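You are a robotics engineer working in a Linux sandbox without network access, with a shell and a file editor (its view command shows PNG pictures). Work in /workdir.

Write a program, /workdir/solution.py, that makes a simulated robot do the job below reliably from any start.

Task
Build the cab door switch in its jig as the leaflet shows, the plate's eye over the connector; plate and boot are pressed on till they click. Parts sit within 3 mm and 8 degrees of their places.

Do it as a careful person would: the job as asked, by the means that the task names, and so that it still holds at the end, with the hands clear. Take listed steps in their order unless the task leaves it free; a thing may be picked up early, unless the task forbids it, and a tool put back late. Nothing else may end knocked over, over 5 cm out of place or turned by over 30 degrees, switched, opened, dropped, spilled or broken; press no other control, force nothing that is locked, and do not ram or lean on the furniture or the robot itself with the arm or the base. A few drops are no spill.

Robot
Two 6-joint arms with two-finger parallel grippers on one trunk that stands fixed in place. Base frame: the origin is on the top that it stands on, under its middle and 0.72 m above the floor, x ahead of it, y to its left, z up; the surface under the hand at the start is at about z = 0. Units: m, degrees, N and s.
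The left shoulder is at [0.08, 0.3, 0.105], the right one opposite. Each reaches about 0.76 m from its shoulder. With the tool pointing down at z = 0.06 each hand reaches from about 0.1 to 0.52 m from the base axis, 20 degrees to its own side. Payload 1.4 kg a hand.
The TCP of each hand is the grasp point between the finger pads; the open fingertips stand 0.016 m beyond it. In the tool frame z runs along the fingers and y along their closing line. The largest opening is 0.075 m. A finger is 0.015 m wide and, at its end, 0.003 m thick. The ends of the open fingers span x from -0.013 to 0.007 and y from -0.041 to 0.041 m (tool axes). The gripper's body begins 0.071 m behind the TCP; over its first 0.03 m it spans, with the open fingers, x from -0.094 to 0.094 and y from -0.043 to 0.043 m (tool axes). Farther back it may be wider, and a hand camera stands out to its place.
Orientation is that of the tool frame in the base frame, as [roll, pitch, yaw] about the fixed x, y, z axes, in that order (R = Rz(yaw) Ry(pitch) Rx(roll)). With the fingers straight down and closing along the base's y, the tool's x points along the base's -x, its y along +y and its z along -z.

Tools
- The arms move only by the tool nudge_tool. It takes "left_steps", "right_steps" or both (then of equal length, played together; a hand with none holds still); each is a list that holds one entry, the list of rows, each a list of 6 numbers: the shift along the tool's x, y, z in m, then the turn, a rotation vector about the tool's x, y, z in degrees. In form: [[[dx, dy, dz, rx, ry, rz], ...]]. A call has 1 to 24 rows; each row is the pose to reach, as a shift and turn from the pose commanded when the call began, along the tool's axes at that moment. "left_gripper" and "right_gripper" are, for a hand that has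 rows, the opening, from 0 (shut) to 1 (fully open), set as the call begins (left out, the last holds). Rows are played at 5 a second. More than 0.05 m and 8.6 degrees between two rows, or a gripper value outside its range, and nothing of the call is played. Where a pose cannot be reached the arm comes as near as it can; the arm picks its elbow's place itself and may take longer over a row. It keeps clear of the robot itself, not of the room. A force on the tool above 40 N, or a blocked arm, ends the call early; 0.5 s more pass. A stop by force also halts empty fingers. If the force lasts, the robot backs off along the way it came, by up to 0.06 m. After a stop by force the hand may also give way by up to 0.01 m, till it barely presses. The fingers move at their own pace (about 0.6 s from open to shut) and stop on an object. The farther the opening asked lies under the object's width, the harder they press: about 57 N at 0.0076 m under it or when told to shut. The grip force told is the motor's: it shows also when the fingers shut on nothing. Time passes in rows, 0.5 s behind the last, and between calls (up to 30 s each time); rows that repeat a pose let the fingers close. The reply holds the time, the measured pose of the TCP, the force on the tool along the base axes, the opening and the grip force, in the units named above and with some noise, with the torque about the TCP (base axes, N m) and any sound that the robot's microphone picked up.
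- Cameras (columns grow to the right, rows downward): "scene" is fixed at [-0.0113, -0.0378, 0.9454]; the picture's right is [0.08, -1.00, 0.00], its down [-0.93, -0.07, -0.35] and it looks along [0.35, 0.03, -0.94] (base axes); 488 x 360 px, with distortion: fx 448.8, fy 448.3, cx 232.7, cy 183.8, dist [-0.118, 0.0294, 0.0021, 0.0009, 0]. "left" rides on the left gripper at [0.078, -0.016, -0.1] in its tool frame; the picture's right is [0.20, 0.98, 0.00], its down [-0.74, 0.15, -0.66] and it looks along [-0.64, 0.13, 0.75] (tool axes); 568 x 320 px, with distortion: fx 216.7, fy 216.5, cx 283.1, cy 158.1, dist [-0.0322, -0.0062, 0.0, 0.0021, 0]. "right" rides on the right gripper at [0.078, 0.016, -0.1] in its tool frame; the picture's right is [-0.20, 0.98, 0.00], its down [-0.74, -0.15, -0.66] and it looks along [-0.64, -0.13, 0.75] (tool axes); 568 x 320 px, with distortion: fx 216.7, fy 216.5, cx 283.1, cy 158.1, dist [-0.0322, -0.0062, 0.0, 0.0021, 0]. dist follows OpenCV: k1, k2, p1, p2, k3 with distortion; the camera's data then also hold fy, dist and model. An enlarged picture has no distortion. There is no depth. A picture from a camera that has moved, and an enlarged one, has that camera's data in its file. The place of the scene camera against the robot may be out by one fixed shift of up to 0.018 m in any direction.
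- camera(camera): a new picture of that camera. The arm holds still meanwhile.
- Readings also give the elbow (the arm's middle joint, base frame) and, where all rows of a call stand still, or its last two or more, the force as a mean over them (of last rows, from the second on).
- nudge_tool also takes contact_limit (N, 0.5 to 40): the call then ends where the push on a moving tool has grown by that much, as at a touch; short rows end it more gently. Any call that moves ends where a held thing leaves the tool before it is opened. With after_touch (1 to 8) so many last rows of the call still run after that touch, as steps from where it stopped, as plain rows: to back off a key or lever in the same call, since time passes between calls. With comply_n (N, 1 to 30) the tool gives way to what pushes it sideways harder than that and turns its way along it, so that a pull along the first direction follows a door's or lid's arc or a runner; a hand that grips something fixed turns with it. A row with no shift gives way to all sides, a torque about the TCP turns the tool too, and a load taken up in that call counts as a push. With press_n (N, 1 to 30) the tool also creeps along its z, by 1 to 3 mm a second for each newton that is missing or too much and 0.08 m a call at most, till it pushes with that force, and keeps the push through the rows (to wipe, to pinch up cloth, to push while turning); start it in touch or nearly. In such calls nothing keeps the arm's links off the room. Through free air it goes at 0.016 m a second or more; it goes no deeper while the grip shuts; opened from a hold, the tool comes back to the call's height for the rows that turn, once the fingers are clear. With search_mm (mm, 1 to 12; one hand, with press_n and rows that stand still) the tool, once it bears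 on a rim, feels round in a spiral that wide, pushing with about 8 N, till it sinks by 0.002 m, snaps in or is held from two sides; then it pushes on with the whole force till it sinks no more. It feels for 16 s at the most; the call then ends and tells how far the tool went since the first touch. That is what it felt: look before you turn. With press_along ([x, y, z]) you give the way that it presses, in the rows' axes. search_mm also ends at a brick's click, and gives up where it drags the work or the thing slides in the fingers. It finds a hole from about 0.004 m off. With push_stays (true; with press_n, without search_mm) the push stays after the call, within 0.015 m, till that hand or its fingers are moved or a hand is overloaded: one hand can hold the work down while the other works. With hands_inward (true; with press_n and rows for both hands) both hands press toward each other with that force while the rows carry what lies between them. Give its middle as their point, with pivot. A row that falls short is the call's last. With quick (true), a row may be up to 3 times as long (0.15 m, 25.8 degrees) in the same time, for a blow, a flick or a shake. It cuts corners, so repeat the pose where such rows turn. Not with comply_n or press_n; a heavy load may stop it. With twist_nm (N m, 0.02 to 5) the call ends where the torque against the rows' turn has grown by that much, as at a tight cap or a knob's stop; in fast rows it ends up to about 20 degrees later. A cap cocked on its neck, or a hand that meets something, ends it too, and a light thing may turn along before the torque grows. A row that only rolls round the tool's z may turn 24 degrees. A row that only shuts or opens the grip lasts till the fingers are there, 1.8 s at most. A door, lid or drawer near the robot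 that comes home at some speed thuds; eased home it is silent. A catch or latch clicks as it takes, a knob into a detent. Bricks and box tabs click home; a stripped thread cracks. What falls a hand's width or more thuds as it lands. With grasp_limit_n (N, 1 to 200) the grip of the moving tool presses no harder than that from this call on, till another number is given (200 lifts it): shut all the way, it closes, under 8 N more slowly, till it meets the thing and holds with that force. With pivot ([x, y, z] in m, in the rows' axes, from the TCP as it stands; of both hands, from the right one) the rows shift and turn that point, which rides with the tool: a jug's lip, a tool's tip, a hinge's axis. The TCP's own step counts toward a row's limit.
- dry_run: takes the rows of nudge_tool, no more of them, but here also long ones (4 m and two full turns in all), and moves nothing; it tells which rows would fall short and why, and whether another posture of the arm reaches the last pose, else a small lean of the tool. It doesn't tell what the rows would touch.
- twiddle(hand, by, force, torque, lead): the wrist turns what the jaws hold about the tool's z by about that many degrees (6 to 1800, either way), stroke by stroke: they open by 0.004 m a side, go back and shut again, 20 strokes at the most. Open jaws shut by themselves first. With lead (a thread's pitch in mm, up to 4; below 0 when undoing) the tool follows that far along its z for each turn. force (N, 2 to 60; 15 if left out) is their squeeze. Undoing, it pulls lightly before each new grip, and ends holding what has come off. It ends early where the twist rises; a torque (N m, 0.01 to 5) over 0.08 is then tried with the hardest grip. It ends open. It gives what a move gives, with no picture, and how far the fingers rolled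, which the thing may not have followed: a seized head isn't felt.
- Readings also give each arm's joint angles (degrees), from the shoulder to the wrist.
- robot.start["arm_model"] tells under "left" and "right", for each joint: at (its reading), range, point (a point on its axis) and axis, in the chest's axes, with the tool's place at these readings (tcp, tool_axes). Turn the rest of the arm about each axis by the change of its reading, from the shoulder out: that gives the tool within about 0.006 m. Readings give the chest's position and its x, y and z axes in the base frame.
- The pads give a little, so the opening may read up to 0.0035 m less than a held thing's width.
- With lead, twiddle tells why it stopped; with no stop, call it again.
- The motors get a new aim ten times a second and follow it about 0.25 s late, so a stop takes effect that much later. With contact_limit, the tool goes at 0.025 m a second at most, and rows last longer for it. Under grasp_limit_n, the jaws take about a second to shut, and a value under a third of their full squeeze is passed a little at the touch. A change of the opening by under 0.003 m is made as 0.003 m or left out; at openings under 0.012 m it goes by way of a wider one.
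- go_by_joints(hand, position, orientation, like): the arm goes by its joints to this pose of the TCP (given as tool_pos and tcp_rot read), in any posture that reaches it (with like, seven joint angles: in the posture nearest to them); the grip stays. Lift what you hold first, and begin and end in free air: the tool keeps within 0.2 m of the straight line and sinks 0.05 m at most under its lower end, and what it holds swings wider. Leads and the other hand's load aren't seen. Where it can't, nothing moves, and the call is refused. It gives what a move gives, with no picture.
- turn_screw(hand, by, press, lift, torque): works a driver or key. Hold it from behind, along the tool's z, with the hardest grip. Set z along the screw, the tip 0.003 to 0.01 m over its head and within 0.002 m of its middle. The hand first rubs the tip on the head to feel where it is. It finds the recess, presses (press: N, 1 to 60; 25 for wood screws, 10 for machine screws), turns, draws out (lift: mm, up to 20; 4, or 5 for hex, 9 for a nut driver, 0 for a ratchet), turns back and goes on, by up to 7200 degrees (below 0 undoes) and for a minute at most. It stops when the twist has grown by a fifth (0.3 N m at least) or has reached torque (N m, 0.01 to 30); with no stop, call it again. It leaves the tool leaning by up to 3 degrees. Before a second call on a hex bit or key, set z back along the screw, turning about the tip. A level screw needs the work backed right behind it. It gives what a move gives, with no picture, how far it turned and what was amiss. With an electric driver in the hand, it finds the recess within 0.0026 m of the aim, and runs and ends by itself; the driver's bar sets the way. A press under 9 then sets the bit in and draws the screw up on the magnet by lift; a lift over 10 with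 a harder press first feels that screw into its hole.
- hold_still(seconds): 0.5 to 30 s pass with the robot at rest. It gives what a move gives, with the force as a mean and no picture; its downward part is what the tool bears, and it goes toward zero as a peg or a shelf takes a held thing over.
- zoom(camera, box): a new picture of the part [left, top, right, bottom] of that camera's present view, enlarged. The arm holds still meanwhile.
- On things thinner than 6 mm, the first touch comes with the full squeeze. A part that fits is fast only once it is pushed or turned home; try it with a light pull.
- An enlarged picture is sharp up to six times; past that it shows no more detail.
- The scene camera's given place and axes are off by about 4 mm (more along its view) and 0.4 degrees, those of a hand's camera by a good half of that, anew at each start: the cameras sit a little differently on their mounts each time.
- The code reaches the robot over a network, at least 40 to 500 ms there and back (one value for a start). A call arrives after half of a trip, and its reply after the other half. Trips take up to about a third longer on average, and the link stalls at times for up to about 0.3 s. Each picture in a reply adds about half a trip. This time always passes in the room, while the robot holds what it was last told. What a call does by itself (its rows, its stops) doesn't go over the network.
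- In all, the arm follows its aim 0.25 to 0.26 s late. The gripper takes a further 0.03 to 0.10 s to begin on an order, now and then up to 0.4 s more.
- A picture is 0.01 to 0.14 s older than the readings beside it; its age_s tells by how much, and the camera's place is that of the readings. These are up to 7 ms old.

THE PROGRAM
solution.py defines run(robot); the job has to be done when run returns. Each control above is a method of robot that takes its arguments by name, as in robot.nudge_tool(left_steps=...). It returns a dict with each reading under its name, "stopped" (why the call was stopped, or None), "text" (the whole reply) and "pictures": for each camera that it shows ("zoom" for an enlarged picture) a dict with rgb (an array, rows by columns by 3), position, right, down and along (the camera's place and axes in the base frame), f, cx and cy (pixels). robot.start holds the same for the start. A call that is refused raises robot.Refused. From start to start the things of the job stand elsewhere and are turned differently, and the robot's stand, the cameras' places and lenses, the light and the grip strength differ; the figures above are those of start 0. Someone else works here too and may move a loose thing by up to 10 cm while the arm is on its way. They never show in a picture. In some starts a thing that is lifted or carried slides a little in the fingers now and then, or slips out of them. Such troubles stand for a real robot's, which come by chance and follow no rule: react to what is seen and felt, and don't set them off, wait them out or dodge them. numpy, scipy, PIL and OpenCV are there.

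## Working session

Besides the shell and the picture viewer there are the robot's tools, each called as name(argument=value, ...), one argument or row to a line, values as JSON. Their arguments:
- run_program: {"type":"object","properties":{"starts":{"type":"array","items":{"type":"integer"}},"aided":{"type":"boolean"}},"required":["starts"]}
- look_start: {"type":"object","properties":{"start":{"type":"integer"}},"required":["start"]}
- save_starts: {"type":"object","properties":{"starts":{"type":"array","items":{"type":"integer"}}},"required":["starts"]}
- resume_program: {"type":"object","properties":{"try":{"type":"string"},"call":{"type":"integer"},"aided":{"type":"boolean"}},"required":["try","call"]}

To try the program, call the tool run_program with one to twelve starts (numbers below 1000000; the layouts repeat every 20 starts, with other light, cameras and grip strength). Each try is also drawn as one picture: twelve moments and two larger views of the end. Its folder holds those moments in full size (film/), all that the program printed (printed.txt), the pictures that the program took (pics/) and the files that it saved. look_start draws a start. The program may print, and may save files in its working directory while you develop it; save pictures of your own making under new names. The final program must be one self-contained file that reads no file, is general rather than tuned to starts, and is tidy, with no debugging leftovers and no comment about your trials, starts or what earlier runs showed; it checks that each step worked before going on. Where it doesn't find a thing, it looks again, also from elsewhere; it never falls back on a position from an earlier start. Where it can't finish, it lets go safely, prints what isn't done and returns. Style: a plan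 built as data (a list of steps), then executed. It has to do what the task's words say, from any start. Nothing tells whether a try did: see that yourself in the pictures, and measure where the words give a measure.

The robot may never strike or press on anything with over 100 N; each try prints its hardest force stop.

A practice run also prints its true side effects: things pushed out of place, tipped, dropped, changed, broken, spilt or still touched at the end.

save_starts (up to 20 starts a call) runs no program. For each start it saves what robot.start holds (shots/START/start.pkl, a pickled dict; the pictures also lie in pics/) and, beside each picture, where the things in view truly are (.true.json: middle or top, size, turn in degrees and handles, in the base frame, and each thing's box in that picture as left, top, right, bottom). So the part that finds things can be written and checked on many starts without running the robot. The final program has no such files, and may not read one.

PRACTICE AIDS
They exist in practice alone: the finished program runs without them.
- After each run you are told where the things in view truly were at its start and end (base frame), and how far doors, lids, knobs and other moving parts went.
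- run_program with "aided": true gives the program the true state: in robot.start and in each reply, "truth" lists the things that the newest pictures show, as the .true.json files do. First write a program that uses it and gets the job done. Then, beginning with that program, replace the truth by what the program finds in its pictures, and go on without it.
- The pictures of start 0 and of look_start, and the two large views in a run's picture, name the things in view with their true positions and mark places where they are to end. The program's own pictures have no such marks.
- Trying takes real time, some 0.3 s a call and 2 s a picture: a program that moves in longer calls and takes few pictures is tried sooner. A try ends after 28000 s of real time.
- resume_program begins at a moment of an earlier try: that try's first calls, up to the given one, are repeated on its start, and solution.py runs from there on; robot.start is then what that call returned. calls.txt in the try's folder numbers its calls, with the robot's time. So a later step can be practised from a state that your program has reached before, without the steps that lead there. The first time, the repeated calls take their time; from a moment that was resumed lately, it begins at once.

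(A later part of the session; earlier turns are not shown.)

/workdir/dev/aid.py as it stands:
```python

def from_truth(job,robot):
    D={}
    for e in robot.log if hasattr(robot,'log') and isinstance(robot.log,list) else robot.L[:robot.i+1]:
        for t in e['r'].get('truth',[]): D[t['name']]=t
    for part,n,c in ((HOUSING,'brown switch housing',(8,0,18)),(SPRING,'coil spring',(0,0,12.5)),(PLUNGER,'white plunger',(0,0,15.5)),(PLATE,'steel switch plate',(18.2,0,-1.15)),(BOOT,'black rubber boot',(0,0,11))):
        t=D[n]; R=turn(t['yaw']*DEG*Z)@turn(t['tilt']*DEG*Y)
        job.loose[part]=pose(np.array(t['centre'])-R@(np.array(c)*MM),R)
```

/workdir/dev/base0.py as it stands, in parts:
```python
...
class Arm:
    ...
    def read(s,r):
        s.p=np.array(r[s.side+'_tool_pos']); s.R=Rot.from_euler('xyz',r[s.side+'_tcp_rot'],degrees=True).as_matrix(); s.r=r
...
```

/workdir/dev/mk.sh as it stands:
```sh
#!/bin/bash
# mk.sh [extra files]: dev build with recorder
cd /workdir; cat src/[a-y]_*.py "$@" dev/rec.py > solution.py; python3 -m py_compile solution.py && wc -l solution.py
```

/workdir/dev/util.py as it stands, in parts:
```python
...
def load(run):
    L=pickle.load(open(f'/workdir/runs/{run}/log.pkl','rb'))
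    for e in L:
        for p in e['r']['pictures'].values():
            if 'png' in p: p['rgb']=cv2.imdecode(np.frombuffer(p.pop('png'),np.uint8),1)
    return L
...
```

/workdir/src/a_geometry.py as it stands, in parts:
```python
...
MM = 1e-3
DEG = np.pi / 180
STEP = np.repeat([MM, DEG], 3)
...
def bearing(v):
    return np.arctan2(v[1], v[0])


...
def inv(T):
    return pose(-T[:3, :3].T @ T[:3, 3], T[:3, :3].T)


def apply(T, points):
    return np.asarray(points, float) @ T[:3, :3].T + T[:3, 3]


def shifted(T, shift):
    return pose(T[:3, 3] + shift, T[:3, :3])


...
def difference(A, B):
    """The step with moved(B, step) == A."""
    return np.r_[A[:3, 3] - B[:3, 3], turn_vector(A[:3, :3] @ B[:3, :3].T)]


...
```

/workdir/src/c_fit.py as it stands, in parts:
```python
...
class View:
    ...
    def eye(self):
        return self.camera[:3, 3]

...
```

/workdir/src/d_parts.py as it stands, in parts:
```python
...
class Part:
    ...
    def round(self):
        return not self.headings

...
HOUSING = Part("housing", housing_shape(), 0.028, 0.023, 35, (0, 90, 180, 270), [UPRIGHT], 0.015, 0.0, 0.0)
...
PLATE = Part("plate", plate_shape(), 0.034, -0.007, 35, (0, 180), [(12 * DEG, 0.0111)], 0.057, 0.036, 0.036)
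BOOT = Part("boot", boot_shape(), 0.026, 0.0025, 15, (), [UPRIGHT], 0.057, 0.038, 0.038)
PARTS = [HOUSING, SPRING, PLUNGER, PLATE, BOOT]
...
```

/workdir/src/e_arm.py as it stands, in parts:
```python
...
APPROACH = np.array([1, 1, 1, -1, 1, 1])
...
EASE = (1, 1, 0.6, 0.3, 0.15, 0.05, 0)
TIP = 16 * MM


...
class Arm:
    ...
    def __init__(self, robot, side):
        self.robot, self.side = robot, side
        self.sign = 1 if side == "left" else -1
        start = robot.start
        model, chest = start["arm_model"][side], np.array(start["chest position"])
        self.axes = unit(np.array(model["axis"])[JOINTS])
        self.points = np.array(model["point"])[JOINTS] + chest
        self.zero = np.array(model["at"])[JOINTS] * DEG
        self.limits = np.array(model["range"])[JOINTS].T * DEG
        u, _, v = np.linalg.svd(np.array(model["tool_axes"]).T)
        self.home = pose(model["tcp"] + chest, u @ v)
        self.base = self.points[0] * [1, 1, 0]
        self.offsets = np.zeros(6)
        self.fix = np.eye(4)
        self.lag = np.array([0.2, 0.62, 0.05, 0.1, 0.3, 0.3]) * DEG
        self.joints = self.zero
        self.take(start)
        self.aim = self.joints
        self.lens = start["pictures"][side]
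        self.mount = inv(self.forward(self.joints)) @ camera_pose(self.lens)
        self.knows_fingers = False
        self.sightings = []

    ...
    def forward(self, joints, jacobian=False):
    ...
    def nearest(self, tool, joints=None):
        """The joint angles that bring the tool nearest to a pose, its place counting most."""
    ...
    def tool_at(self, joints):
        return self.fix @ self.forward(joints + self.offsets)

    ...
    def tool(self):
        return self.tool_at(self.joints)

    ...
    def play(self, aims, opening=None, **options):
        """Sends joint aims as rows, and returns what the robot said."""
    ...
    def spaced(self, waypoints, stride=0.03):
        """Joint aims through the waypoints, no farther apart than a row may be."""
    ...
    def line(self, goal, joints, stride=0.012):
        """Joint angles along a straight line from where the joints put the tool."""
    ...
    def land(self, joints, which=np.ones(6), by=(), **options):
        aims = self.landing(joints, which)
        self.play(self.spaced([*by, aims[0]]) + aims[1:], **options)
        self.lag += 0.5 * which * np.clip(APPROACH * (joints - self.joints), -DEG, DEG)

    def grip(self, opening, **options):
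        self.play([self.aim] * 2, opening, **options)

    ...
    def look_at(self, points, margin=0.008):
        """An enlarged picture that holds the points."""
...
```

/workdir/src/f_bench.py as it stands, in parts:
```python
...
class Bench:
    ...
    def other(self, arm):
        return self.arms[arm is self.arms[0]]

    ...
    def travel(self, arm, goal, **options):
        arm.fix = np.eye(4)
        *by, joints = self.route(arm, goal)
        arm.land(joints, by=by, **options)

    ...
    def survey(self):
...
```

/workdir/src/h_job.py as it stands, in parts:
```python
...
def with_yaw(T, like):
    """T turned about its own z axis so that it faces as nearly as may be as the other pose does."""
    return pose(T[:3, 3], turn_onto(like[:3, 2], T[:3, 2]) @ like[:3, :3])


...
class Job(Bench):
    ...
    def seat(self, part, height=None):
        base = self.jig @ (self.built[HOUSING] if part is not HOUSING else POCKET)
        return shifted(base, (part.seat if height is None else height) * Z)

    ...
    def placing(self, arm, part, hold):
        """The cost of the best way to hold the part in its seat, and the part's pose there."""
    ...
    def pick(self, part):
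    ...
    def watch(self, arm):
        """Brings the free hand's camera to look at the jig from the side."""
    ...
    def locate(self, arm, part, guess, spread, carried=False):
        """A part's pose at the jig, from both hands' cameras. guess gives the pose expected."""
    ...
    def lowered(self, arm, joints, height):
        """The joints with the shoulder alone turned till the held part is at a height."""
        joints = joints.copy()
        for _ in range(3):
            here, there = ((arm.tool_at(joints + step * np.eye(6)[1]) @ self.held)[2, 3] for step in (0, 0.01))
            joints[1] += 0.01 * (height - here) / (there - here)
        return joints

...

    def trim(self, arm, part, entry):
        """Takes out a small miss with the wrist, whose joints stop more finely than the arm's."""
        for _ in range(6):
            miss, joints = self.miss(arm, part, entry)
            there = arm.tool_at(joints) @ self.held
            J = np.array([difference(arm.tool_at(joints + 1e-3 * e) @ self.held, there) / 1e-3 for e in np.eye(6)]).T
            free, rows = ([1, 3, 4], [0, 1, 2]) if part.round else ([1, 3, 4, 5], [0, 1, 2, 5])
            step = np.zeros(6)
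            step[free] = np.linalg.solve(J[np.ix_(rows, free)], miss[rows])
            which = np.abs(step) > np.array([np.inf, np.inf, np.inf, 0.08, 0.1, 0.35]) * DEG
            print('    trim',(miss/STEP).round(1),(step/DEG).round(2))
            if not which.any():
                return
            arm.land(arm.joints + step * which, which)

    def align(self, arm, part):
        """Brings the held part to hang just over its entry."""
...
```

```bash
cd /workdir && head -c 1500 runs/011_start12/calls.txt; echo; tail -3 runs/011_start12/calls.txt | cut -c1-300; python3 - <<'E'
import re
s=open('src/e_arm.py').read()
s=s.replace('''TIP = 16 * MM
''','''SHAKE = np.r_[np.repeat(np.linspace(1.2, 0.1, 12), 2)[:23] * (-1) ** np.arange(23), 0] * DEG
DRAG = np.array([0.2, 0.62, 0.35, 0.3, 0.3, 0.3]) * DEG
STIFFNESS = np.array([80, 80, 80, 10, 10, 10])
TIP = 16 * MM
''')
s=s.replace('''        self.lag = np.array([0.2, 0.62, 0.05, 0.1, 0.3, 0.3]) * DEG
''','''        self.lag = np.array([0.15, 0.55, 0.15, 0.15, 0.3, 0.25]) * DEG
''')
s=s.replace('''        self.lag += 0.5 * which * np.clip(APPROACH * (joints - self.joints), -DEG, DEG)
''','''        self.aim = self.aim - 0.4 * which * np.clip(joints - self.joints, -3 * DEG, 3 * DEG)

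    def settle(self, joints):
        """Shakes the joints ever more gently about the angles, so that they end with no friction loaded."""
        aims = [np.clip(joints - share * APPROACH, *(self.limits + [[0.3 * DEG], [-0.3 * DEG]])) for share in SHAKE]
        self.play(self.spaced(aims[:1])[:-1] + aims)
        self.aim = self.aim + 0.4 * (self.joints - self.aim)

    def pushing(self, joints, point, force):
        """The aim with which the arm, at these joint angles, pushes straight down on a point."""
        T, J = self.forward(joints, True)
        lever = point - self.tool_at(joints)[:3, 3]
        return joints + J.T @ np.r_[-force * Z, np.cross(lever, -force * Z)] / STIFFNESS
''')
open('src/e_arm.py','w').write(s)
s=open('src/h_job.py').read()
i=s.index('    def trim(self'); 
s=s[:i]+'''    def align(self, arm, part, entry):
        """Brings the held part to hang where the shoulder alone will lower it into its entry."""
        for attempt in range(8):
            goal = with_yaw(entry, arm.tool @ self.held) if part.round else entry
            if attempt == 0 or attempt > 0 and not good:
                arm.settle(self.lowered(arm, arm.nearest(goal @ inv(self.held), arm.joints), entry[2, 3] + 0.009))
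            miss = self.miss(arm, part, entry)[0] / STEP
            good = np.linalg.norm(miss[:2]) < 0.55 + 0.05 * attempt and np.abs(miss[3:]).max() < 1
            print('  settled',miss.round(1),'gap',round(((arm.tool @ self.held)[2, 3] - entry[2, 3])*1000,1))
            if good:
                self.measure(arm, part)
                miss = self.miss(arm, part, entry)[0] / STEP
                print('  seen',miss.round(1))
                good = np.linalg.norm(miss[:2]) < 0.65 + 0.05 * attempt and np.abs(miss[3:]).max() < 1.5
                if good:
                    return

    def measure(self, arm, part):
        fit = self.locate(arm, part, lambda: arm.tool @ self.held, [1.5, 1.5, 1.5, 3, 3, 3])
        self.held = inv(arm.tool) @ (with_yaw(fit.pose, arm.tool @ self.held) if part.round else fit.pose)

    def height(self, arm):
        return (arm.tool @ self.held)[2, 3]

    def put_in(self, arm, part):
        entry = shifted(self.placing(arm, part, inv(self.held))[1], -0.001 * Z)
        self.travel(arm, shifted(entry, 0.012 * Z) @ inv(self.held))
        self.watch(self.other(arm))
        self.measure(arm, part)
        for attempt in range(3):
            self.align(arm, part, entry)
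            above = arm.joints
            inside = self.lowered(arm, above, entry[2, 3] - 0.005)
            drag = DRAG * np.eye(6)[1]
            arm.play([arm.aim + drag + share * (inside - above) for share in np.linspace(0.15, 1, 8)])
            print('  dipped',(difference(arm.tool @ self.held,entry)/STEP).round(1),arm.force)
            if self.height(arm) < entry[2, 3] - 0.0025:
                break
            arm.play([above - drag] * 2)
        goal = shifted(with_yaw(entry, arm.tool @ self.held) if part.round else entry, (part.release - part.mouth + 0.001) * Z)
        path = arm.line(goal @ inv(self.held), arm.joints, 0.002)
        said = arm.play([joints + DRAG * APPROACH * [0, 1, 1, 1, 0, 0] for joints in path])
        print('  lowered',(difference(arm.tool @ self.held,goal)/STEP).round(1),arm.force,'click' in said)
        return said

    def press(self, arm, point, forces):
        joints = arm.joints
        for low, high in zip(forces, forces[1:]):
            said = arm.play([arm.pushing(joints, point, force) for force in np.linspace(low, high, 4)[1:]])
            print('  press',high,arm.force,((arm.tool[:3,3]-arm.tool_at(joints)[:3,3])/MM).round(1),arm.reply['stopped'],'click' in said)
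            if "click" in said or arm.reply["stopped"]:
                break
        arm.play(list(np.linspace(arm.aim, arm.joints, 5)[1:]))
        return "click" in said

    def let_go(self, arm, part):
        arm.grip(part.width + 0.016, grasp_limit_n=200)
        path = arm.line(shifted(arm.tool, 0.04 * Z), arm.joints, 0.008)
        arm.play([joints - DRAG * APPROACH * [0, 1, 1, 1, 0, 0] for joints in path])
        self.held = None
'''
open('src/h_job.py','w').write(s)
E
cat > dev/t4.py <<'E'

def run(robot):
    np.set_printoptions(suppress=True)
    job=Job(robot); job.survey(); from_truth(job,robot)
    print('jig',job.jig[:3,3].round(4),bearing(job.jig[:3,0])/DEG,[(a.offsets/DEG).round(1) for a in job.arms])
    for part in PARTS:
        arm=job.pick(part); said=job.put_in(arm,part)
        if part in (HOUSING,PLATE,BOOT):
            job.press(arm,(arm.tool@job.held)[:3,3],[0,5] if part is HOUSING else [0,6,12,18,24,30])
        job.let_go(arm,part)
        fit=job.locate(arm,part,lambda:job.seat(part),[1,1,3,2,2,2])
        job.built[part]=inv(job.jig)@(fit.pose if part is HOUSING else job.seat(part))
        job.other(arm).look_at(apply(job.seat(part),part.shape.corners),0.002)
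    robot.zoom(camera='scene',box=[150,100,330,233])
E
cat > dev/rec.py <<'E'


import pickle as _pickle, traceback as _tb, time as _time
class _Rec:
    def __init__(s,robot):
        s._r=robot; s.Refused=robot.Refused; s.log=[]; s.old=[]
        if 'RESUME' in globals():
            s.old=_pickle.load(open('/workdir/runs/%s/log.pkl'%RESUME[0],'rb'))[:RESUME[1]+1]
            s.start=s._old()
        else:
            s.start=robot.start; s._add('start',{},robot.start)
    def _old(s):
        e=s.old[len(s.log)]; s.log.append(e); r=dict(e['r'])
        r['pictures']={c:{**p,'rgb':cv2.imdecode(np.frombuffer(p['png'],np.uint8),1)} for c,p in r['pictures'].items()}
        if len(s.log)==len(s.old): print('--- live from',len(s.log),r['clock'],s._r.start['clock'])
        return r
    def _add(s,name,kw,r):
        o={k:v for k,v in r.items() if k!='pictures'}
        o['pictures']={c:{**{k:v for k,v in p.items() if k!='rgb'},'png':cv2.imencode('.png',np.ascontiguousarray(p['rgb']))[1].tobytes()} for c,p in r.get('pictures',{}).items()}
        s.log.append(dict(tag=name,kw=kw,r=o))
    def __getattr__(s,name):
        def call(**kw):
            if len(s.log)<len(s.old): return s._old()
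            r=getattr(s._r,name)(**kw); s._add(name,kw,r); return r
        return call
_inner_run=run
def run(robot):
    r=_Rec(robot); t=_time.process_time()
    try: _inner_run(r)
    except Exception: print(_tb.format_exc()[-1500:])
    finally:
        import os
        _pickle.dump(r.log,open('log.pkl','wb')); print('calls',len(r.log),'pics',sum(len(e['r']['pictures']) for e in r.log),'cpu',round(_time.process_time()-t),os.path.exists('/workdir/runs/011_start12/log.pkl'))
E
dev/mk.sh dev/aid.py dev/t4.py
```

```text
1 1.8 s nudge_tool
2 3.7 s nudge_tool
3 9.1 s nudge_tool
4 11.0 s nudge_tool
5 11.1 s zoom
6 11.3 s zoom
7 11.6 s zoom
8 15.1 s nudge_tool
9 15.2 s zoom
10 15.4 s zoom
11 19.1 s nudge_tool
12 19.3 s zoom
13 19.5 s zoom
14 23.2 s nudge_tool
15 28.7 s nudge_tool
16 30.6 s nudge_tool
17 30.7 s zoom
18 30.9 s zoom
19 31.1 s zoom
20 34.6 s nudge_tool
21 34.8 s zoom
22 35.0 s zoom
23 38.7 s nudge_tool
24 38.9 s zoom
25 39.0 s zoom
26 41.8 s nudge_tool
27 42.0 s zoom
28 42.2 s zoom
29 46.4 s nudge_tool
30 46.6 s zoom
31 51.5 s nudge_tool
32 51.6 s zoom
33 55.3 s nudge_tool
34 60.8 s nudge_tool
35 62.6 s nudge_tool
36 62.7 s zoom
37 67.5 s nudge_tool
38 67.6 s zoom
39 72.3 s nudge_tool
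40 72.4 s zoom
41 76.2 s nudge_tool
42 80.5 s nudge_tool
43 80.7 s zoom
44 82.9 s nudge_tool
45 84.9 s nudge_tool
46 85.0 s zoom
47 87.1 s nudge_tool
48 92.8 s nudge_tool
49 98.2 s nudge_tool
50 101.6 s nudge_tool
51 107.1 s nudge_tool
52 108.1 s nudge_tool
53 108.3 s zoom
54 108.6 s zoom
55 111.0 s nudge_tool
56 113.1 s nudge_tool
57 115.2 s nudge_tool
58 117.2 s nudge_tool
59 119.2 s nudge_tool
60 121.3 s nudge_tool
61 123.3 s nudge_tool
62 123.5 s zoom
63 123.7 s zoom
64 126.2 s nudge_tool
65 128.2 s nudge_tool
66 130.3 s nudge_tool
67 132.3 s nudge_tool
68 134.4 s nudge_tool
69 136.4 s nudge_tool
70 136.5 s zoom
71 136.8 s zoom
72 139.2 s nudge_tool
73 141.2 s nudge_tool
74 143.3 s nudge_tool
75 145.3 s nudge_tool
76 147.4 s nudge_tool
77 149.4 s nudge_tool
78 151.5 s nudge_tool
79 151.6 s zoom
80 
162 294.8 s zoom
163 295.0 s zoom
164 295.2 s zoom
1144 solution.py
```

run_program(
  starts=[12,0],
  aided=true,
)

```text
start 12: the program ran to its end; ended at 476 s after 211 calls; force stops 0; side effects: none; picture: runs/013_start12/film.png
truly, at the start (base frame, m): brown switch housing middle [0.197, -0.151, 0.018], turned 81.0 degrees; coil spring middle [0.3, -0.094, 0.013], turned -131.0 degrees; white plunger middle [0.309, 0.071, 0.015], turned 145.0 degrees; steel switch plate middle [0.282, -0.009, 0.009], turned 17.0 degrees; black rubber boot middle [0.208, -0.081, 0.011], turned 165.0 degrees; grey switch cover middle [0.301, 0.256, 0.008], turned -16.0 degrees; grey switch cover middle [0.292, 0.331, 0.008], turned 6.0 degrees; red thumb screw middle [0.318, 0.44, 0.024], turned -90.0 degrees; red thumb screw middle [0.318, 0.48, 0.024], turned -90.0 degrees; leaflet middle [0.487, 0.5, 0.133], turned -90.0 degrees; grey switch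 cover middle [0.191, 0.258, 0.008], turned 11.0 degrees; screw holder middle [0.318, 0.5, 0.008], turned -90.0 degrees; grey switch cover middle [0.182, 0.323, 0.008], turned -10.0 degrees; small kit board middle [0.238, 0.145, 0.011], turned -90.0 degrees; red thumb screw middle [0.318, 0.52, 0.024], turned -90.0 degrees; leaflet middle [0.482, -0.013, 0.133], turned -92.0 degrees
truly, at the end (base frame, m): brown switch housing middle [0.218, 0.012, 0.03], turned -90.0 degrees; white plunger middle [0.349, -0.004, 0.007], turned -139.0 degrees; steel switch plate middle [0.218, 0.002, 0.047], turned -91.0 degrees; black rubber boot middle [0.218, 0.02, 0.062], turned -174.0 degrees; small kit board middle [0.238, 0.145, 0.011], turned -90.0 degrees; leaflet middle [0.482, -0.013, 0.133], turned -92.0 degrees; grey switch cover middle [0.191, 0.258, 0.008], turned 11.0 degrees; grey switch cover middle [0.301, 0.256, 0.008], turned -16.0 degrees; grey switch cover middle [0.182, 0.323, 0.008], turned -10.0 degrees; grey switch cover middle [0.292, 0.331, 0.008], turned 6.0 degrees; red thumb screw middle [0.318, 0.44, 0.024], turned -90.0 degrees
truly, parts that move: boot tip slides from 0 (shut) to 4 (open) mm: 0 at the start, 0 to 0 on the way, 0 at the end
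0. ]
  locate plate 0.74 466 [-0.1  0.1  0.1  0.3 -0.2  0.2]
  seen [ 0.8 -0.1 -0.  -0.4  0.2  0.2]
  dipped [-0.9  1.  -4.9  1.2  0.2 -0.2] [-0.7  0.   0.3]
  lowered [ 0.2 -0.9  2.2  0.1 -0.2 -0.1] [ 0.7 -0.7  5.1] False
  press 6 [1.2 0.  7. ] [-0.4 -0.2 -0.2] None False
  press 12 [ 0.  -1.5 12.6] [-0.7  0.  -0.9] None False
  press 18 [ 0.7 -0.3 18.2] [-1.4 -0.8 -1.6] None False
  press 24 [ 0.3  0.9 22.1] [-1.9 -0.5 -3.3] None False
  press 30 [-0.9  1.6 19.7] [ -1.6  -0.6 -17.4] None False
    jig left 0.88 227 [-0.6  0.5  0.8  0.1 -0.  -0. ]
    jig right 0.81 357 [0.2 0.1 0.6 0.  0.1 0. ]
  locate plate 0.81 582 [ 0.3  0.1  0.7 -0.2 -0.6 -0.2]
grasp boot left 0.0
  inspect boot 0.8 [-5.5 -4.4  0.8 -0.3 -0.3 -0. ]
  inspect boot 0.94 [-0.4 -0.4  1.  -0.1 -0.1  0. ]
  at grasp [-1.8  0.6 -0.8  0.2 -0.4 -0.2]
  inspect boot 0.92 [-0.3  0.2  0.6 -0.1 -0.1  0. ]
  at grasp [-0.8  0.9 -0.4  0.1  0.3 -0.1]
  opening 0.0193 11.4
    jig left 0.74 381 [-0.3  0.4  0.4  0.5  0.5  0.1]
    jig right 0.81 359 [ 2.7  0.8 -3.   0.1  0.7 -0.5]
  locate boot 0.47 150 [ 0.9  1.2  0.6 -1.4 -0.6 -0. ]
  settled [ 0.8 -1.  -0.   0.   0.1  0. ] gap 5.9
  settled [ 1.3  0.  -0.  -0.1 -0.2 -0. ] gap 9.5
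  settled [ 0.4  0.8 -0.   0.2 -0.1 -0. ] gap 8.9
  settled [ 0.6 -0.1 -0.  -0.1 -0.1 -0. ] gap 9.6
    jig left 0.74 365 [0.  0.  0.1 0.  0.1 0.1]
    jig right 0.86 366 [ 0.9  0.7  1.3  0.1 -0.  -0. ]
  locate boot 0.7 168 [-0.9 -0.5  0.1  1.3 -2.1  0.1]
  seen [ 1.7  0.3 -0.  -1.4  2.1  0. ]
  settled [-1.  -0.6 -0.  -0.1  0.1  0. ] gap 8.5
  settled [ 0.3 -0.9 -0.  -0.   0.1  0. ] gap 7.6
  settled [ 0.   0.5 -0.  -0.  -0.  -0. ] gap 9.1
    jig left 0.74 378 [-0.4 -0.2  0.1 -0.   0.  -0. ]
    jig right 0.86 365 [ 0.4  0.2  0.7  0.  -0.  -0. ]
  locate boot 0.64 171 [ 0.5 -0.5 -1.5  1.   1.3 -0. ]
  seen [-0.9  0.9 -0.  -0.7 -1.1 -0. ]
  settled [-1.   1.1 -0.   0.2  0.2  0. ] gap 9.3
  dipped [-0.2  0.  -5.   0.8  0.4 -0.3] [-0.3  0.2 -0.3]
  lowered [ 1.  -1.4  0.6  0.2  0.   0. ] [1.2 0.5 3.2] False
  press 6 [-0.8  1.   5.3] [ 0.4 -0.2 -0.8] None False
  press 12 [-0.5 -0.4  8.1] [ 1.3  0.  -1.3] None False
  press 18 [-1.6 -0.1 16.2] [ 0.5 -0.5 -2.4] None False
  press 24 [-1.8  1.3 20.7] [ 1.6 -0.2 -3. ] None False
  press 30 [-0.6 -1.2 25.9] [ 1.7 -0.  -3.7] None False
    jig left 0.75 386 [-0.7  0.5 -0.1 -0.1  0.  -0.1]
    jig right 0.83 365 [ 0.  -0.   0.5  0.   0.   0. ]
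  locate boot 0.57 308 [-0.7  0.5  2.1  0.6 -0.1 -0. ]
calls 212 pics 83 cpu 13 True

start 0: the program ran to its end; ended at 686 s after 272 calls; force stops 0; side effects: none; picture: runs/013_start0/film.png
truly, at the start (base frame, m): brown switch housing middle [0.293, -0.046, 0.018], turned -62.0 degrees; coil spring middle [0.441, 0.177, 0.013], turned -111.0 degrees; white plunger middle [0.44, 0.074, 0.015], turned -130.0 degrees; steel switch plate middle [0.186, -0.009, 0.006], turned -108.0 degrees; black rubber boot middle [0.169, -0.113, 0.011], turned -22.0 degrees; boot tip middle [0.388, 0.31, 0.018], slid to 0.0 (shut 0.0, open 0.004); grey switch cover middle [0.401, 0.306, 0.008], turned -16.0 degrees; boot tip middle [0.378, 0.38, 0.018], slid to 0.0 (shut 0.0, open 0.004); grey switch cover middle [0.392, 0.381, 0.008], turned 6.0 degrees; grey switch cover middle [0.291, 0.308, 0.008], turned 11.0 degrees; small kit board middle [0.338, 0.195, 0.011], turned -90.0 degrees; grey switch cover middle [0.282, 0.373, 0.008], turned -10.0 degrees; red thumb screw middle [0.418, 0.49, 0.024], turned -90.0 degrees; red thumb screw middle [0.418, 0.53, 0.024], turned -90.0 degrees; screw holder middle [0.418, 0.55, 0.008], turned -90.0 degrees; red thumb screw middle [0.418, 0.57, 0.024], turned -90.0 degrees
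truly, at the end (base frame, m): brown switch housing middle [0.314, 0.062, 0.034], turned -92.0 degrees; coil spring middle [0.471, 0.069, 0.007], turned -146.0 degrees; white plunger middle [0.362, 0.123, 0.007], turned -172.0 degrees; steel switch plate middle [0.318, 0.054, 0.052], turned -92.0 degrees; black rubber boot middle [0.169, -0.113, 0.011], turned -22.0 degrees; small kit board middle [0.338, 0.195, 0.011], turned -90.0 degrees; leaflet middle [0.586, 0.041, 0.133], turned -94.0 degrees; grey switch cover middle [0.291, 0.308, 0.008], turned 11.0 degrees; boot tip middle [0.388, 0.31, 0.018], slid to 0.0 (shut 0.0, open 0.004); grey switch cover middle [0.401, 0.306, 0.008], turned -16.0 degrees; grey switch cover middle [0.282, 0.373, 0.008], turned -10.0 degrees; boot tip middle [0.378, 0.38, 0.018], slid to 0.0 (shut 0.0, open 0.004); grey switch cover middle [0.392, 0.381, 0.008], turned 6.0 degrees; red thumb screw middle [0.418, 0.49, 0.024], turned -90.0 degrees
truly, parts that move: boot tip slides from 0 (shut) to 4 (open) mm: 0 at the start, 0 to 0 on the way, 0 at the end
  0.1] [-1.1  0.8 -0.2]
  lowered [-1.5  2.3 10.2  0.1  0.1  0.1] [-0.6 -0.6  7.7] False
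  press 6 [ 0.2 -1.   5.9] [-0.3 -0.1  0. ] None False
  press 12 [ 0.6  0.2 11.6] [-0.5 -0.4 -0.5] None False
  press 18 [ 1.3 -0.9 16.7] [-1.4 -0.5 -2.1] None False
  press 24 [ 0.3  0.1 21.8] [-2.2 -1.3 -3.3] None False
  press 30 [ 0.6  0.  25.3] [-4.  -0.5 -9.6] None False
    jig left 0.87 241 [-0.2  1.8 -0.1  0.3  0.2  0.2]
    jig right 0.79 354 [ 1.6  0.6  2.1  0.1 -0.1  0. ]
  locate plate 0.27 583 [ 0.2 -0.1  2.5 -0.  -1.4 -1.4]
grasp boot left 0.0
  inspect boot 0.49 [14.9 -5.4  0.1  0.4  0.2  0. ]
  inspect boot 0.57 [ 1.2  1.   0.5  0.2 -0.2 -0.3]
  at grasp [  0.4  -0.  -39.2   1.1  -1.7   0.4]
  inspect boot 0.62 [-0.3  0.4  0.5  0.2 -0.1 -0.2]
  at grasp [  0.1   0.3 -38.6   1.3  -1.8   0.4]
  inspect boot 0.64 [ 0.3  0.1  1.2  0.2 -0.2 -0.3]
  at grasp [  0.2   0.3 -37.5   1.5  -2.    0.4]
  opening 0.0 43.8
    jig left 0.68 123 [ 5.4 -4.3  6.8 -1.   0.3  0.4]
    jig right 0.0 0 [0. 0. 0. 0. 0. 0.]
  locate boot 0.74 151 [ 0.4  0.3  0.8 -0.2  1.5  0. ]
  settled [-11.3  -5.8  -0.   -0.1   0.   -0. ] gap 9.5
  settled [-5.3 -3.3 -0.   0.1 -0.4  0. ] gap 9.2
  settled [-2.1 -2.1 -0.  -0.4 -0.4  0. ] gap 10.4
  settled [-1.9 -0.6 -0.  -0.  -0.   0. ] gap 10.7
  settled [-2.  -0.4 -0.   0.1  0.1 -0. ] gap 8.3
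  settled [ 0.2 -1.2 -0.  -0.3 -0.1  0. ] gap 9.9
  settled [-0.4 -0.5 -0.  -0.2 -0.2  0. ] gap 10.6
    jig left 0.67 376 [-3.1  4.6 -6.8  0.5 -1.2 -0.1]
    jig right 0.61 129 [-0.9 -7.  -9.4  0.4  0.6 -0.3]
  locate boot 0.06 148 [ 1.2 -0.2  0.3 -0.   0.5 -0. ]
  seen [-5.5  3.1 -0.  -0.5 -2.7  0. ]
  settled [ 0.2 -0.3 -0.   0.   0.  -0. ] gap 9.0
    jig left 0.58 374 [-0.2 -0.3  0.1  0.2 -0.1 -0.1]
    jig right 0.64 132 [-0.6 -0.6  0.1 -0.4  0.2  0.2]
  locate boot 0.06 148 [-0.3 -0.  -0.2 -0.8 -0.5  0. ]
  seen [ 0.3 -0.7 -0.   1.   0.5 -0. ]
  dipped [ -1.4   1.4  -6.   -0.2  -0.1 -22.8] [-0.8  1.3 -0.3]
  lowered [ 0.5 -0.4 -0.3 -0.2  0.2  0.1] [-0.2  0.4  0.3] False
  press 6 [0.3 0.  0.3] [-0.7 -1.9 -7.5] None False
  press 12 [0.2 0.7 1.2] [ -2.3  -2.9 -20.1] None False
  press 18 [ 1.  -1.3  8.8] [ -2.5  -3.  -20.7] None False
  press 24 [ 0.  -1.3 12.9] [ -2.7  -3.1 -21.1] None False
  press 30 [ 0.7  0.3 20.1] [ -3.3  -3.9 -21.8] None False
    jig left 0.73 399 [-1.4  0.3  0.2  0.2  0.6 -0.2]
    jig right 0.65 129 [-0.7 -0.5  0.3 -0.3  0.2  0.3]
  locate boot 0.14 162 [ 0.7 -0.1  2.3  0.2  0.6 -0. ]
calls 273 pics 103 cpu 16 True
```

```bash
cd /workdir && grep -v '    jig' runs/013_start12/printed.txt | head -90; echo ======; grep -v '    jig' runs/013_start0/printed.txt | head -130
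```

```text
True True True True True jig [ 0.2158  0.0134 -0.    ] -90.75947159580934 [array([ 0. ,  0.2,  0.4,  1. ,  1.6, -0.3]), array([ 2. , -0.3, -0.2, -0.4,  2.6,  1.6])]
grasp housing right 0.39
  inspect housing 0.82 [-3.8 -2.9 -0.7 -0.6 -0.1 -0.9]
  inspect housing 0.88 [ 0.   0.4 -0.2 -0.1 -0.3 -0.1]
  at grasp [-0.6 -0.3 -0.9 -0.1  0.2 -0.3]
  opening 0.0271 29.0
  locate housing 0.82 358 [-0.6 -0.3  0.  -0.  -0.  -0.2]
  settled [ 1.5  2.2 -0.   0.1 -0.1 -0.2] gap 5.7
  settled [ 0.1  1.  -0.   0.1 -0.   0.1] gap 7.6
  settled [-0.3  0.  -0.   0.1  0.3  0.1] gap 9.6
  locate housing 0.79 349 [-0.1 -0.1  0.  -0.   0.   0.2]
  seen [ 0.5 -0.3 -0.   0.2  0.1 -0.2]
  dipped [-0.5 -1.6 -5.6 -1.2  0.1  0.1] [-0.2  0.   0.4]
  lowered [-0.2 -1.   1.9 -0.4 -0.1  0. ] [-0.9  0.4  4.8] False
  press 5 [-1.2 -0.7  3.6] [-0.8 -0.2 -0.3] None False
  locate housing 0.64 456 [-0.2 -0.5  1.9  0.3  0.2 -0.3]
grasp spring right 0.0
  inspect spring 0.59 [-4.3 -3.2 -0.6  0.2 -0.3  0.1]
  inspect spring 0.99 [ 0.2 -0.1 -0.2 -0.2 -0.3 -0.3]
  at grasp [ 0.   0.2 -0.2 -0.3  0.  -0. ]
  opening 0.013 13.3
  locate spring 0.69 100 [ 0.2  0.8 -1.5 -0.6  1.   0. ]
  settled [ 0.6  1.2 -0.   0.5 -0.1 -0. ] gap 11.4
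  settled [ 0.   1.1 -0.   0.   0.  -0. ] gap 7.7
  settled [-0.2 -0.2 -0.  -0.2  0.1  0. ] gap 6.9
  locate spring 0.68 101 [-0.1 -0.1 -0.2 -0.8 -0.4 -0. ]
  seen [ 0.8 -0.9 -0.   0.7  0.3 -0. ]
  settled [ 1.1 -0.7 -0.  -0.   0.   0. ] gap 8.0
  settled [ 0.2  0.8 -0.  -0.2 -0.   0. ] gap 8.9
  settled [ 0.5  1.3 -0.   0.1  0.1  0. ] gap 7.0
  settled [-0.4 -0.7 -0.  -0.2 -0.   0. ] gap 8.4
  locate spring 0.73 100 [-0.   0.1  0.2 -0.1  0.4  0. ]
  seen [-0.4 -0.6 -0.  -0.1 -0.4 -0. ]
  dipped [ 0.1  0.4 -2.9 -0.4  0.6  0.4] [0.  0.1 0.2]
  lowered [-0.2 -0.3 -1.7 -0.4  0.6  0. ] [0.3 1.7 0.9] False
  locate spring 0.0 0 [0. 0. 0. 0. 0. 0.]
grasp plunger left 0.0
  inspect plunger 0.0 [ 16.  -20.3   0.    0.   -0.   -0. ]
  inspect plunger 0.06 [ 7.9  3.4 -0.1 -0.  -0.  -0. ]
  at grasp [ 4.  -7.7 -1.  -0.1 -0.3 -0.1]
  inspect plunger 0.0 [-4.8 -4.3 -0.   0.   0.  -0. ]
  at grasp [-0.5  6.1 -1.2 -0.2  0.2  0. ]
  inspect plunger 0.0 [-2.1 -0.6  0.  -0.   0.  -0. ]
  at grasp [-1.3  2.1  1.9  0.3 -0.  -0.1]
  opening 0.0 40.0
  locate plunger 0.14 188 [ 1.4  0.3  0.6 -1.4  0.8  0. ]
  settled [-0.9  1.  -0.   0.2  0.3  0. ] gap 8.6
  settled [ 1.4 -1.  -0.  -0.4 -0.2  0. ] gap 8.1
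  settled [ 0.3 -0.5 -0.  -0.3 -0.3 -0. ] gap 9.3
  locate plunger 0.15 188 [-0.2  0.3  0.2  0.   0.7 -0. ]
  seen [ 0.9 -0.4 -0.  -0.2 -0.8 -0. ]
  settled [-0.4 -0.  -0.   0.1  0.1  0. ] gap 7.4
  locate plunger 0.16 186 [ 0.2  0.8 -0.4 -1.   0.4 -0. ]
  seen [-0.7 -0.6 -0.   1.2 -0.1 -0. ]
  settled [ 0.8 -0.2 -0.  -0.  -0.  -0. ] gap 8.5
  settled [-0.8  0.3 -0.   0.1  0.1  0. ] gap 8.7
  settled [-1.   0.7 -0.   0.  -0.  -0. ] gap 10.4
  settled [ 0.4 -0.3 -0.   0.   0.  -0. ] gap 7.8
  locate plunger 0.22 186 [ 0.4  0.3 -0.5 -0.5  0.8 -0. ]
  seen [ 0.8 -0.3 -0.   0.7 -0.8 -0. ]
  dipped [-1.7  0.1 -4.1 -0.1  1.  -0.1] [-0.2  1.3 -0.3]
  lowered [ 0.6 -0.2 -2.  -0.1  0.2 -0.1] [ 0.4 -0.1  0.8] False
  locate plunger 0.28 184 [-0.5  0.6  0.9  0.6 -0.7 -0. ]
grasp plate left 2.72
  inspect plate 0.76 [-6.1 -2.2 -2.6 10.5 -0.5 -3.8]
  inspect plate 0.9 [ 0.1  0.3  1.2  1.5  0.5 -0.7]
  at grasp [ 1.2 -0.6 -2.2  2.  -0.2 -0.2]
  inspect plate 0.87 [ 0.1  0.7 -0.2  0.5 -0.1 -0.2]
  at grasp [-0.1 -1.2 -3.6  0.9  0.3  0.3]
  inspect plate 0.9 [ 0.3  0.  -0.   0.1 -0.1 -0.1]
  at grasp [ 1.5  1.2 -3.1  0.4  0.7 -0. ]
  opening 0.0333 30.3
  locate plate 0.76 455 [-0.1  1.1  2.   0.5  1.1  0.3]
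  settled [-0.7  0.7 -0.   0.   0.4  0.3] gap 6.5
  settled [ 0.8  1.  -0.   0.3  0.1 -0.3] gap 6.5
  settled [ 1.4 -0.7 -0.  -0.3 -0.2  0.1] gap 8.9
  settled [ 0.8 -1.5 -0.  -0.1  0.   0.2] gap 7.6
  settled [-0.3 -0.  -0.  -0.2 -0.   0.1] gap 8.6
  locate plate 0.74 466 [-0.1  0.1  0.1  0.3 -0.2  0.2]
  seen [ 0.8 -0.1 -0.  -0.4  0.2  0.2]
  dipped [-0.9  1.  -4.9  1.2  0.2 -0.2] [-0.7  0.   0.3]
  lowered [ 0.2 -0.9  2.2  0.1 -0.2 -0.1] [ 0.7 -0.7  5.1] False
  press 6 [1.2 0.  7. ] [-0.4 -0.2 -0.2] None False
  press 12 [ 0.  -1.5 12.6] [-0.7  0.  -0.9] None False
  press 18 [ 0.7 -0.3 18.2] [-1.4 -0.8 -1.6] None False
  press 24 [ 0.3  0.9 22.1] [-1.9 -0.5 -3.3] None False
  press 30 [-0.9  1.6 19.7] [ -1.6  -0.6 -17.4] None False
  locate plate 0.81 582 [ 0.3  0.1  0.7 -0.2 -0.6 -0.2]
grasp boot left 0.0
  inspect boot 0.8 [-5.5 -4.4  0.8 -0.3 -0.3 -0. ]
======
True True True True True jig [0.3264 0.0679 0.    ] -90.73604609026192 [array([-0.4,  0.3, -0. , -1.3, -0.5,  1. ]), array([-0.9, -0.9,  0.5, -1.2, -0.9,  1. ])]
grasp housing left 0.07
  inspect housing 0.65 [11.3  0.4  3.6 -0.3 -0.1 -0.7]
  inspect housing 0.85 [-0.6  0.1  2.1  0.7 -0.2  0.4]
  at grasp [0.5 0.2 3.8 0.4 0.  0.5]
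  inspect housing 0.83 [-0.4  0.3  0.5 -0.   0.5 -0.5]
  at grasp [ 0.3  0.2  1.8 -0.2 -0.1 -0.4]
  opening 0.0274 30.6
  locate housing 0.69 417 [-0.3  0.2 -0.3 -0.9 -0.2  1.4]
  settled [ 1.5 -0.4 -0.  -0.1  0.2  0.1] gap 6.9
  settled [ 0.8 -0.1 -0.   0.1 -0.  -0. ] gap 8.1
  settled [ 0.   0.4 -0.   0.  -0.  -0. ] gap 9.2
  locate housing 0.7 423 [0.  0.1 0.2 0.  0.  0.1]
  seen [ 0.6  0.9 -0.  -0.1 -0.  -0.1]
  settled [-0.9 -0.1 -0.  -0.1 -0.  -0.2] gap 10.5
  settled [ 0.7 -0.4 -0.   0.   0.1 -0.2] gap 8.5
  settled [-1.   0.5 -0.  -0.   0.1  0.1] gap 10.1
  settled [ 0.3 -0.1 -0.  -0.1 -0.  -0.1] gap 8.5
  locate housing 0.38 421 [-0.   1.6 -0.5  1.8  0.   0.4]
  seen [ 0.3 -1.3 -0.  -1.8  0.1 -0.3]
  settled [-0.  -0.3 -0.  -0.1 -0.2  0.1] gap 10.5
  locate housing 0.32 415 [ 0.   0.2 -0.2  1.1 -0.1  0. ]
  seen [ 0.2 -0.7 -0.  -1.3 -0.2  0.1]
  dipped [ 1.4 -0.4  7.9  0.7 -0.4 -0.1] [-1.  -0.2  6.8]
  settled [ 2.1 -1.1 -0.  -0.1  0.1 -0. ] gap 7.4
  settled [-0.2  0.3 -0.   0.  -0.1  0.2] gap 9.9
  locate housing 0.32 416 [-0.   0.   0.4  0.9 -0.  -0.1]
  seen [-0.2  0.1 -0.  -1.  -0.1  0.3]
  dipped [ 1.8 -1.2  8.4  0.4 -0.6 -0.2] [-1.5 -0.2  7.2]
  settled [-0.4  1.  -0.   0.1  0.1 -0. ] gap 9.5
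  settled [-0.1  0.3 -0.  -0.1 -0.   0.1] gap 9.5
  locate housing 0.34 415 [ 0.   0.2 -0.   0.2  0.   0.1]
  seen [-0.5 -0.1 -0.  -0.4 -0.  -0. ]
  dipped [ 2.2 -1.2  8.4 -0.4 -0.7  0.1] [-1.1  0.1  7.6]
  lowered [ 1.9 -1.2 21.6 -0.9 -1.5  0.1] [-1.  -1.6 13.3] False
  press 5 [-0.1 -0.7  6.4] [-0.2 -0.4  0.7] None False
  locate housing 0.11 407 [ 0.5  0.5 -0.9 -0.8  0.1  0.8]
grasp spring left 0.0
  inspect spring 1.0 [ 7.3  2.3 -0.1  0.1  0.   0. ]
  inspect spring 1.0 [-0.3  0.3  0.3  0.1 -0.1 -0. ]
  at grasp [  1.4   0.6 -15.7  -0.6  -0.7  -0.1]
  inspect spring 0.96 [ 0.2 -0.7  0.2 -0.  -0.1 -0. ]
  at grasp [ 0.5  1.3 -9.4 -0.5 -0.7  0.1]
  inspect spring 0.99 [-0.2  0.2  0.2 -0.  -0.1 -0. ]
  at grasp [-1.3  0.5 -5.1 -0.2 -0.3  0. ]
  opening 0.0132 15.5
  locate spring 0.26 94 [ 1.9 -1.1  0.3  0.2  1.4 -0. ]
  settled [ 0.4  0.6  0.   0.5  0.4 -0. ] gap 1.1
  settled [-1.7  1.  -0.   0.7  0.4 -0. ] gap 4.3
  settled [ 0.1 -0.3 -0.   0.2 -0.   0. ] gap 6.3
  locate spring 0.21 107 [ 0.4 -0.2  0.4 -0.9  0.2 -0. ]
  seen [ 0.8  0.3 -0.   1.1 -0.4  0. ]
  settled [ 0.4  1.  -0.   0.1 -0.   0. ] gap 7.0
  settled [-0.2 -0.3 -0.  -0.1  0.  -0. ] gap 7.8
  locate spring 0.27 98 [ 0.   0.6  1.5 -0.7  0.6 -0. ]
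  seen [ 0.1 -0.6 -0.   0.4 -0.8  0. ]
  dipped [ 0.2 -0.9  2.4 -0.7  0.6 -0.5] [-0.6  0.   3.2]
  settled [ 0.3 -0.3 -0.   0.3  0.1 -0. ] gap 5.8
  locate spring 0.23 100 [-0.3 -0.7 -0.1  0.2 -0.1  0. ]
  seen [ 0.8  0.7 -0.   0.1  0.2 -0. ]
  settled [-0.5  0.5 -0.  -0.  -0.1  0. ] gap 9.7
  settled [ 1.6 -0.2 -0.  -0.1 -0.2  0. ] gap 9.5
  settled [-1.4  0.1 -0.   0.3  0.3 -0. ] gap 8.2
  settled [-0.1 -0.3 -0.   0.  -0.1  0. ] gap 9.3
  locate spring 0.32 103 [-0.  -0.1 -0.  -0.1 -0.   0. ]
  seen [-0.2 -0.2 -0.   0.1 -0.1  0. ]
  dipped [ 0.8 -0.5  2.8 -0.  -0.2 -0.1] [-0.5  1.4  3. ]
  settled [ 0.3  0.4 -0.  -0.1 -0.1  0. ] gap 9.4
  locate spring 0.39 101 [-0.1  0.1 -0.1 -0.2  0.2 -0. ]
  seen [ 0.2  0.  -0.   0.2 -0.3  0. ]
  dipped [ 1.2 -1.7  3.6 -0.4 -0.1 -0.3] [0.1 0.4 4. ]
  lowered [ 7.2 -3.8 12.7 -1.3 -2.3  0.1] [ 1.5 -0.5  8.6] False
  locate spring 0.0 0 [0. 0. 0. 0. 0. 0.]
grasp plunger left 0.02
  inspect plunger 0.95 [ 9.2  3.   1.6 -0.1  0.3  0. ]
  inspect plunger 0.98 [-0.4 -0.5  0.7 -0.1 -0.2  0.1]
  at grasp [ 0.2 -0.5 -7.5  0.  -0.2  0.1]
  inspect plunger 0.98 [ 0.1  0.6  0.3  0.1 -0.2  0.1]
  at grasp [ 1.  -2.  -5.9  0.5  0.3  0.3]
  inspect plunger 0.97 [ 0.2 -0.2  0.1  0.1 -0.3  0.1]
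  at grasp [ 0.7 -1.3 -4.8  0.6  0.2  0.5]
  opening 0.0106 17.9
  locate plunger 0.35 181 [ 0.4 -0.3 -0.8 -0.7 -0.3  0. ]
  settled [-1.1  0.5 -0.  -0.   0.6 -0. ] gap 4.1
  settled [-1.1  1.   0.   0.2  0.4 -0. ] gap 3.2
  settled [ 0.6 -0.1 -0.  -0.1  0.  -0. ] gap 7.1
  locate plunger 0.29 182 [-0.   0.   0.1  0.4  0.4  0. ]
  seen [ 1.2  0.3 -0.  -0.6 -0.2  0. ]
  settled [-0.2 -0.7 -0.   0.   0.  -0. ] gap 8.5
  settled [-0.3  1.2 -0.   0.2  0.2 -0. ] gap 10.3
  settled [-0.2  1.7 -0.   0.1  0.  -0. ] gap 9.1
  settled [-0.2 -1.1 -0.   0.   0.3 -0. ] gap 5.8
  settled [ 1.  -0.3 -0.  -0.  -0.2  0. ] gap 9.3
  dipped [-0.8 -0.9  3.1 -0.3 -0.2  0.4] [0.8 0.2 4.6]
  settled [-0.1  0.  -0.   0.1  0.  -0. ] gap 10.2
  locate plunger 0.42 185 [ 0.8 -0.5 -1.2  1.6  2.3 -0. ]
  seen [-1.3  0.4 -0.  -1.4 -2.2  0. ]
  settled [-0.8 -0.7 -0.   0.1  0.3 -0. ] gap 7.2
  settled [ 0.1 -0.1 -0.  -0.2 -0.4  0. ] gap 11.7
  locate plunger 0.35 185 [-0.1  0.   0.   0.1  0.2 -0. ]
  seen [ 0.7 -0.3 -0.  -0.2 -0.7  0. ]
  dipped [ 0.4 -0.4  1.8  0.3  0.5  0.4] [-0.7  1.   2.9]
  settled [ 0.2 -0.3 -0.   0.   0.1 -0. ] gap 9.4
  locate plunger 0.35 183 [ 0.1 -0.1 -0.1 -0.3  0.4 -0. ]
  seen [ 0.6  0.5 -0.   0.3 -0.4  0. ]
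  settled [ 1.1 -0.8 -0.  -0.2 -0.3  0. ] gap 10.5
  settled [ 0.4  1.8 -0.   0.2  0.1 -0. ] gap 7.4
  settled [ 0.3 -1.4 -0.  -0.3 -0.1  0. ] gap 10.5
  settled [ 1.   0.4 -0.  -0.1 -0.3  0. ] gap 10.1
  settled [-0.9  0.2 -0.   0.2  0.  -0. ] gap 8.2
  settled [-1.6  0.2 -0.   0.2  0.3 -0. ] gap 8.2
  settled [-0.2  0.6 -0.  -0.   0.  -0. ] gap 9.5
  locate plunger 0.37 187 [ 0.1 -0.1 -0.3  0.2 -0.   0. ]
  seen [-0.5  0.6 -0.  -0.1  0.1 -0. ]
  dipped [ 1.5 -1.2  1.   0.2 -0.3 -0.1] [-0.1 -1.1  3.3]
  lowered [ 3.4 -2.2  8.8 -0.5 -1.4  0.1] [0.7 0.  6.3] False
  locate plunger 0.1 182 [-0.6 -0.   0.6  0.4  0.7 -0. ]
grasp plate left 0.08
  inspect plate 0.68 [10.4 -0.9  0.9 -3.4 -3.8 -1.8]
  inspect plate 0.9 [0.2 0.  3.  3.1 4.3 1.5]
  at grasp [-0.8  0.4 -3.7 -6.  -2.1  0.3]
  inspect plate 0.9 [-0.7  0.2 -0.1 -0.6 -0.8 -0.3]
  at grasp [ 0.3  1.7 -1.9  0.7  0.2 -0.2]
  inspect plate 0.88 [-0.1 -0.4 -0.2 -0.1 -0.1 -0.1]
  at grasp [ 0.7  0.9 -1.9  0.1 -0.2  0.1]
  opening 0.0333 33.5
  locate plate 0.79 452 [-0.2  0.3  1.1 -0.1  0.8  0.5]
  settled [ 0.2 -0.7 -0.   0.1  0.3 -0.2] gap 5.1
  settled [ 0.6 -0.7 -0.  -0.1  0.1 -0.1] gap 6.3
  settled [ 0.9 -1.2 -0.  -0.1  0.1 -0.5] gap 6.0
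```

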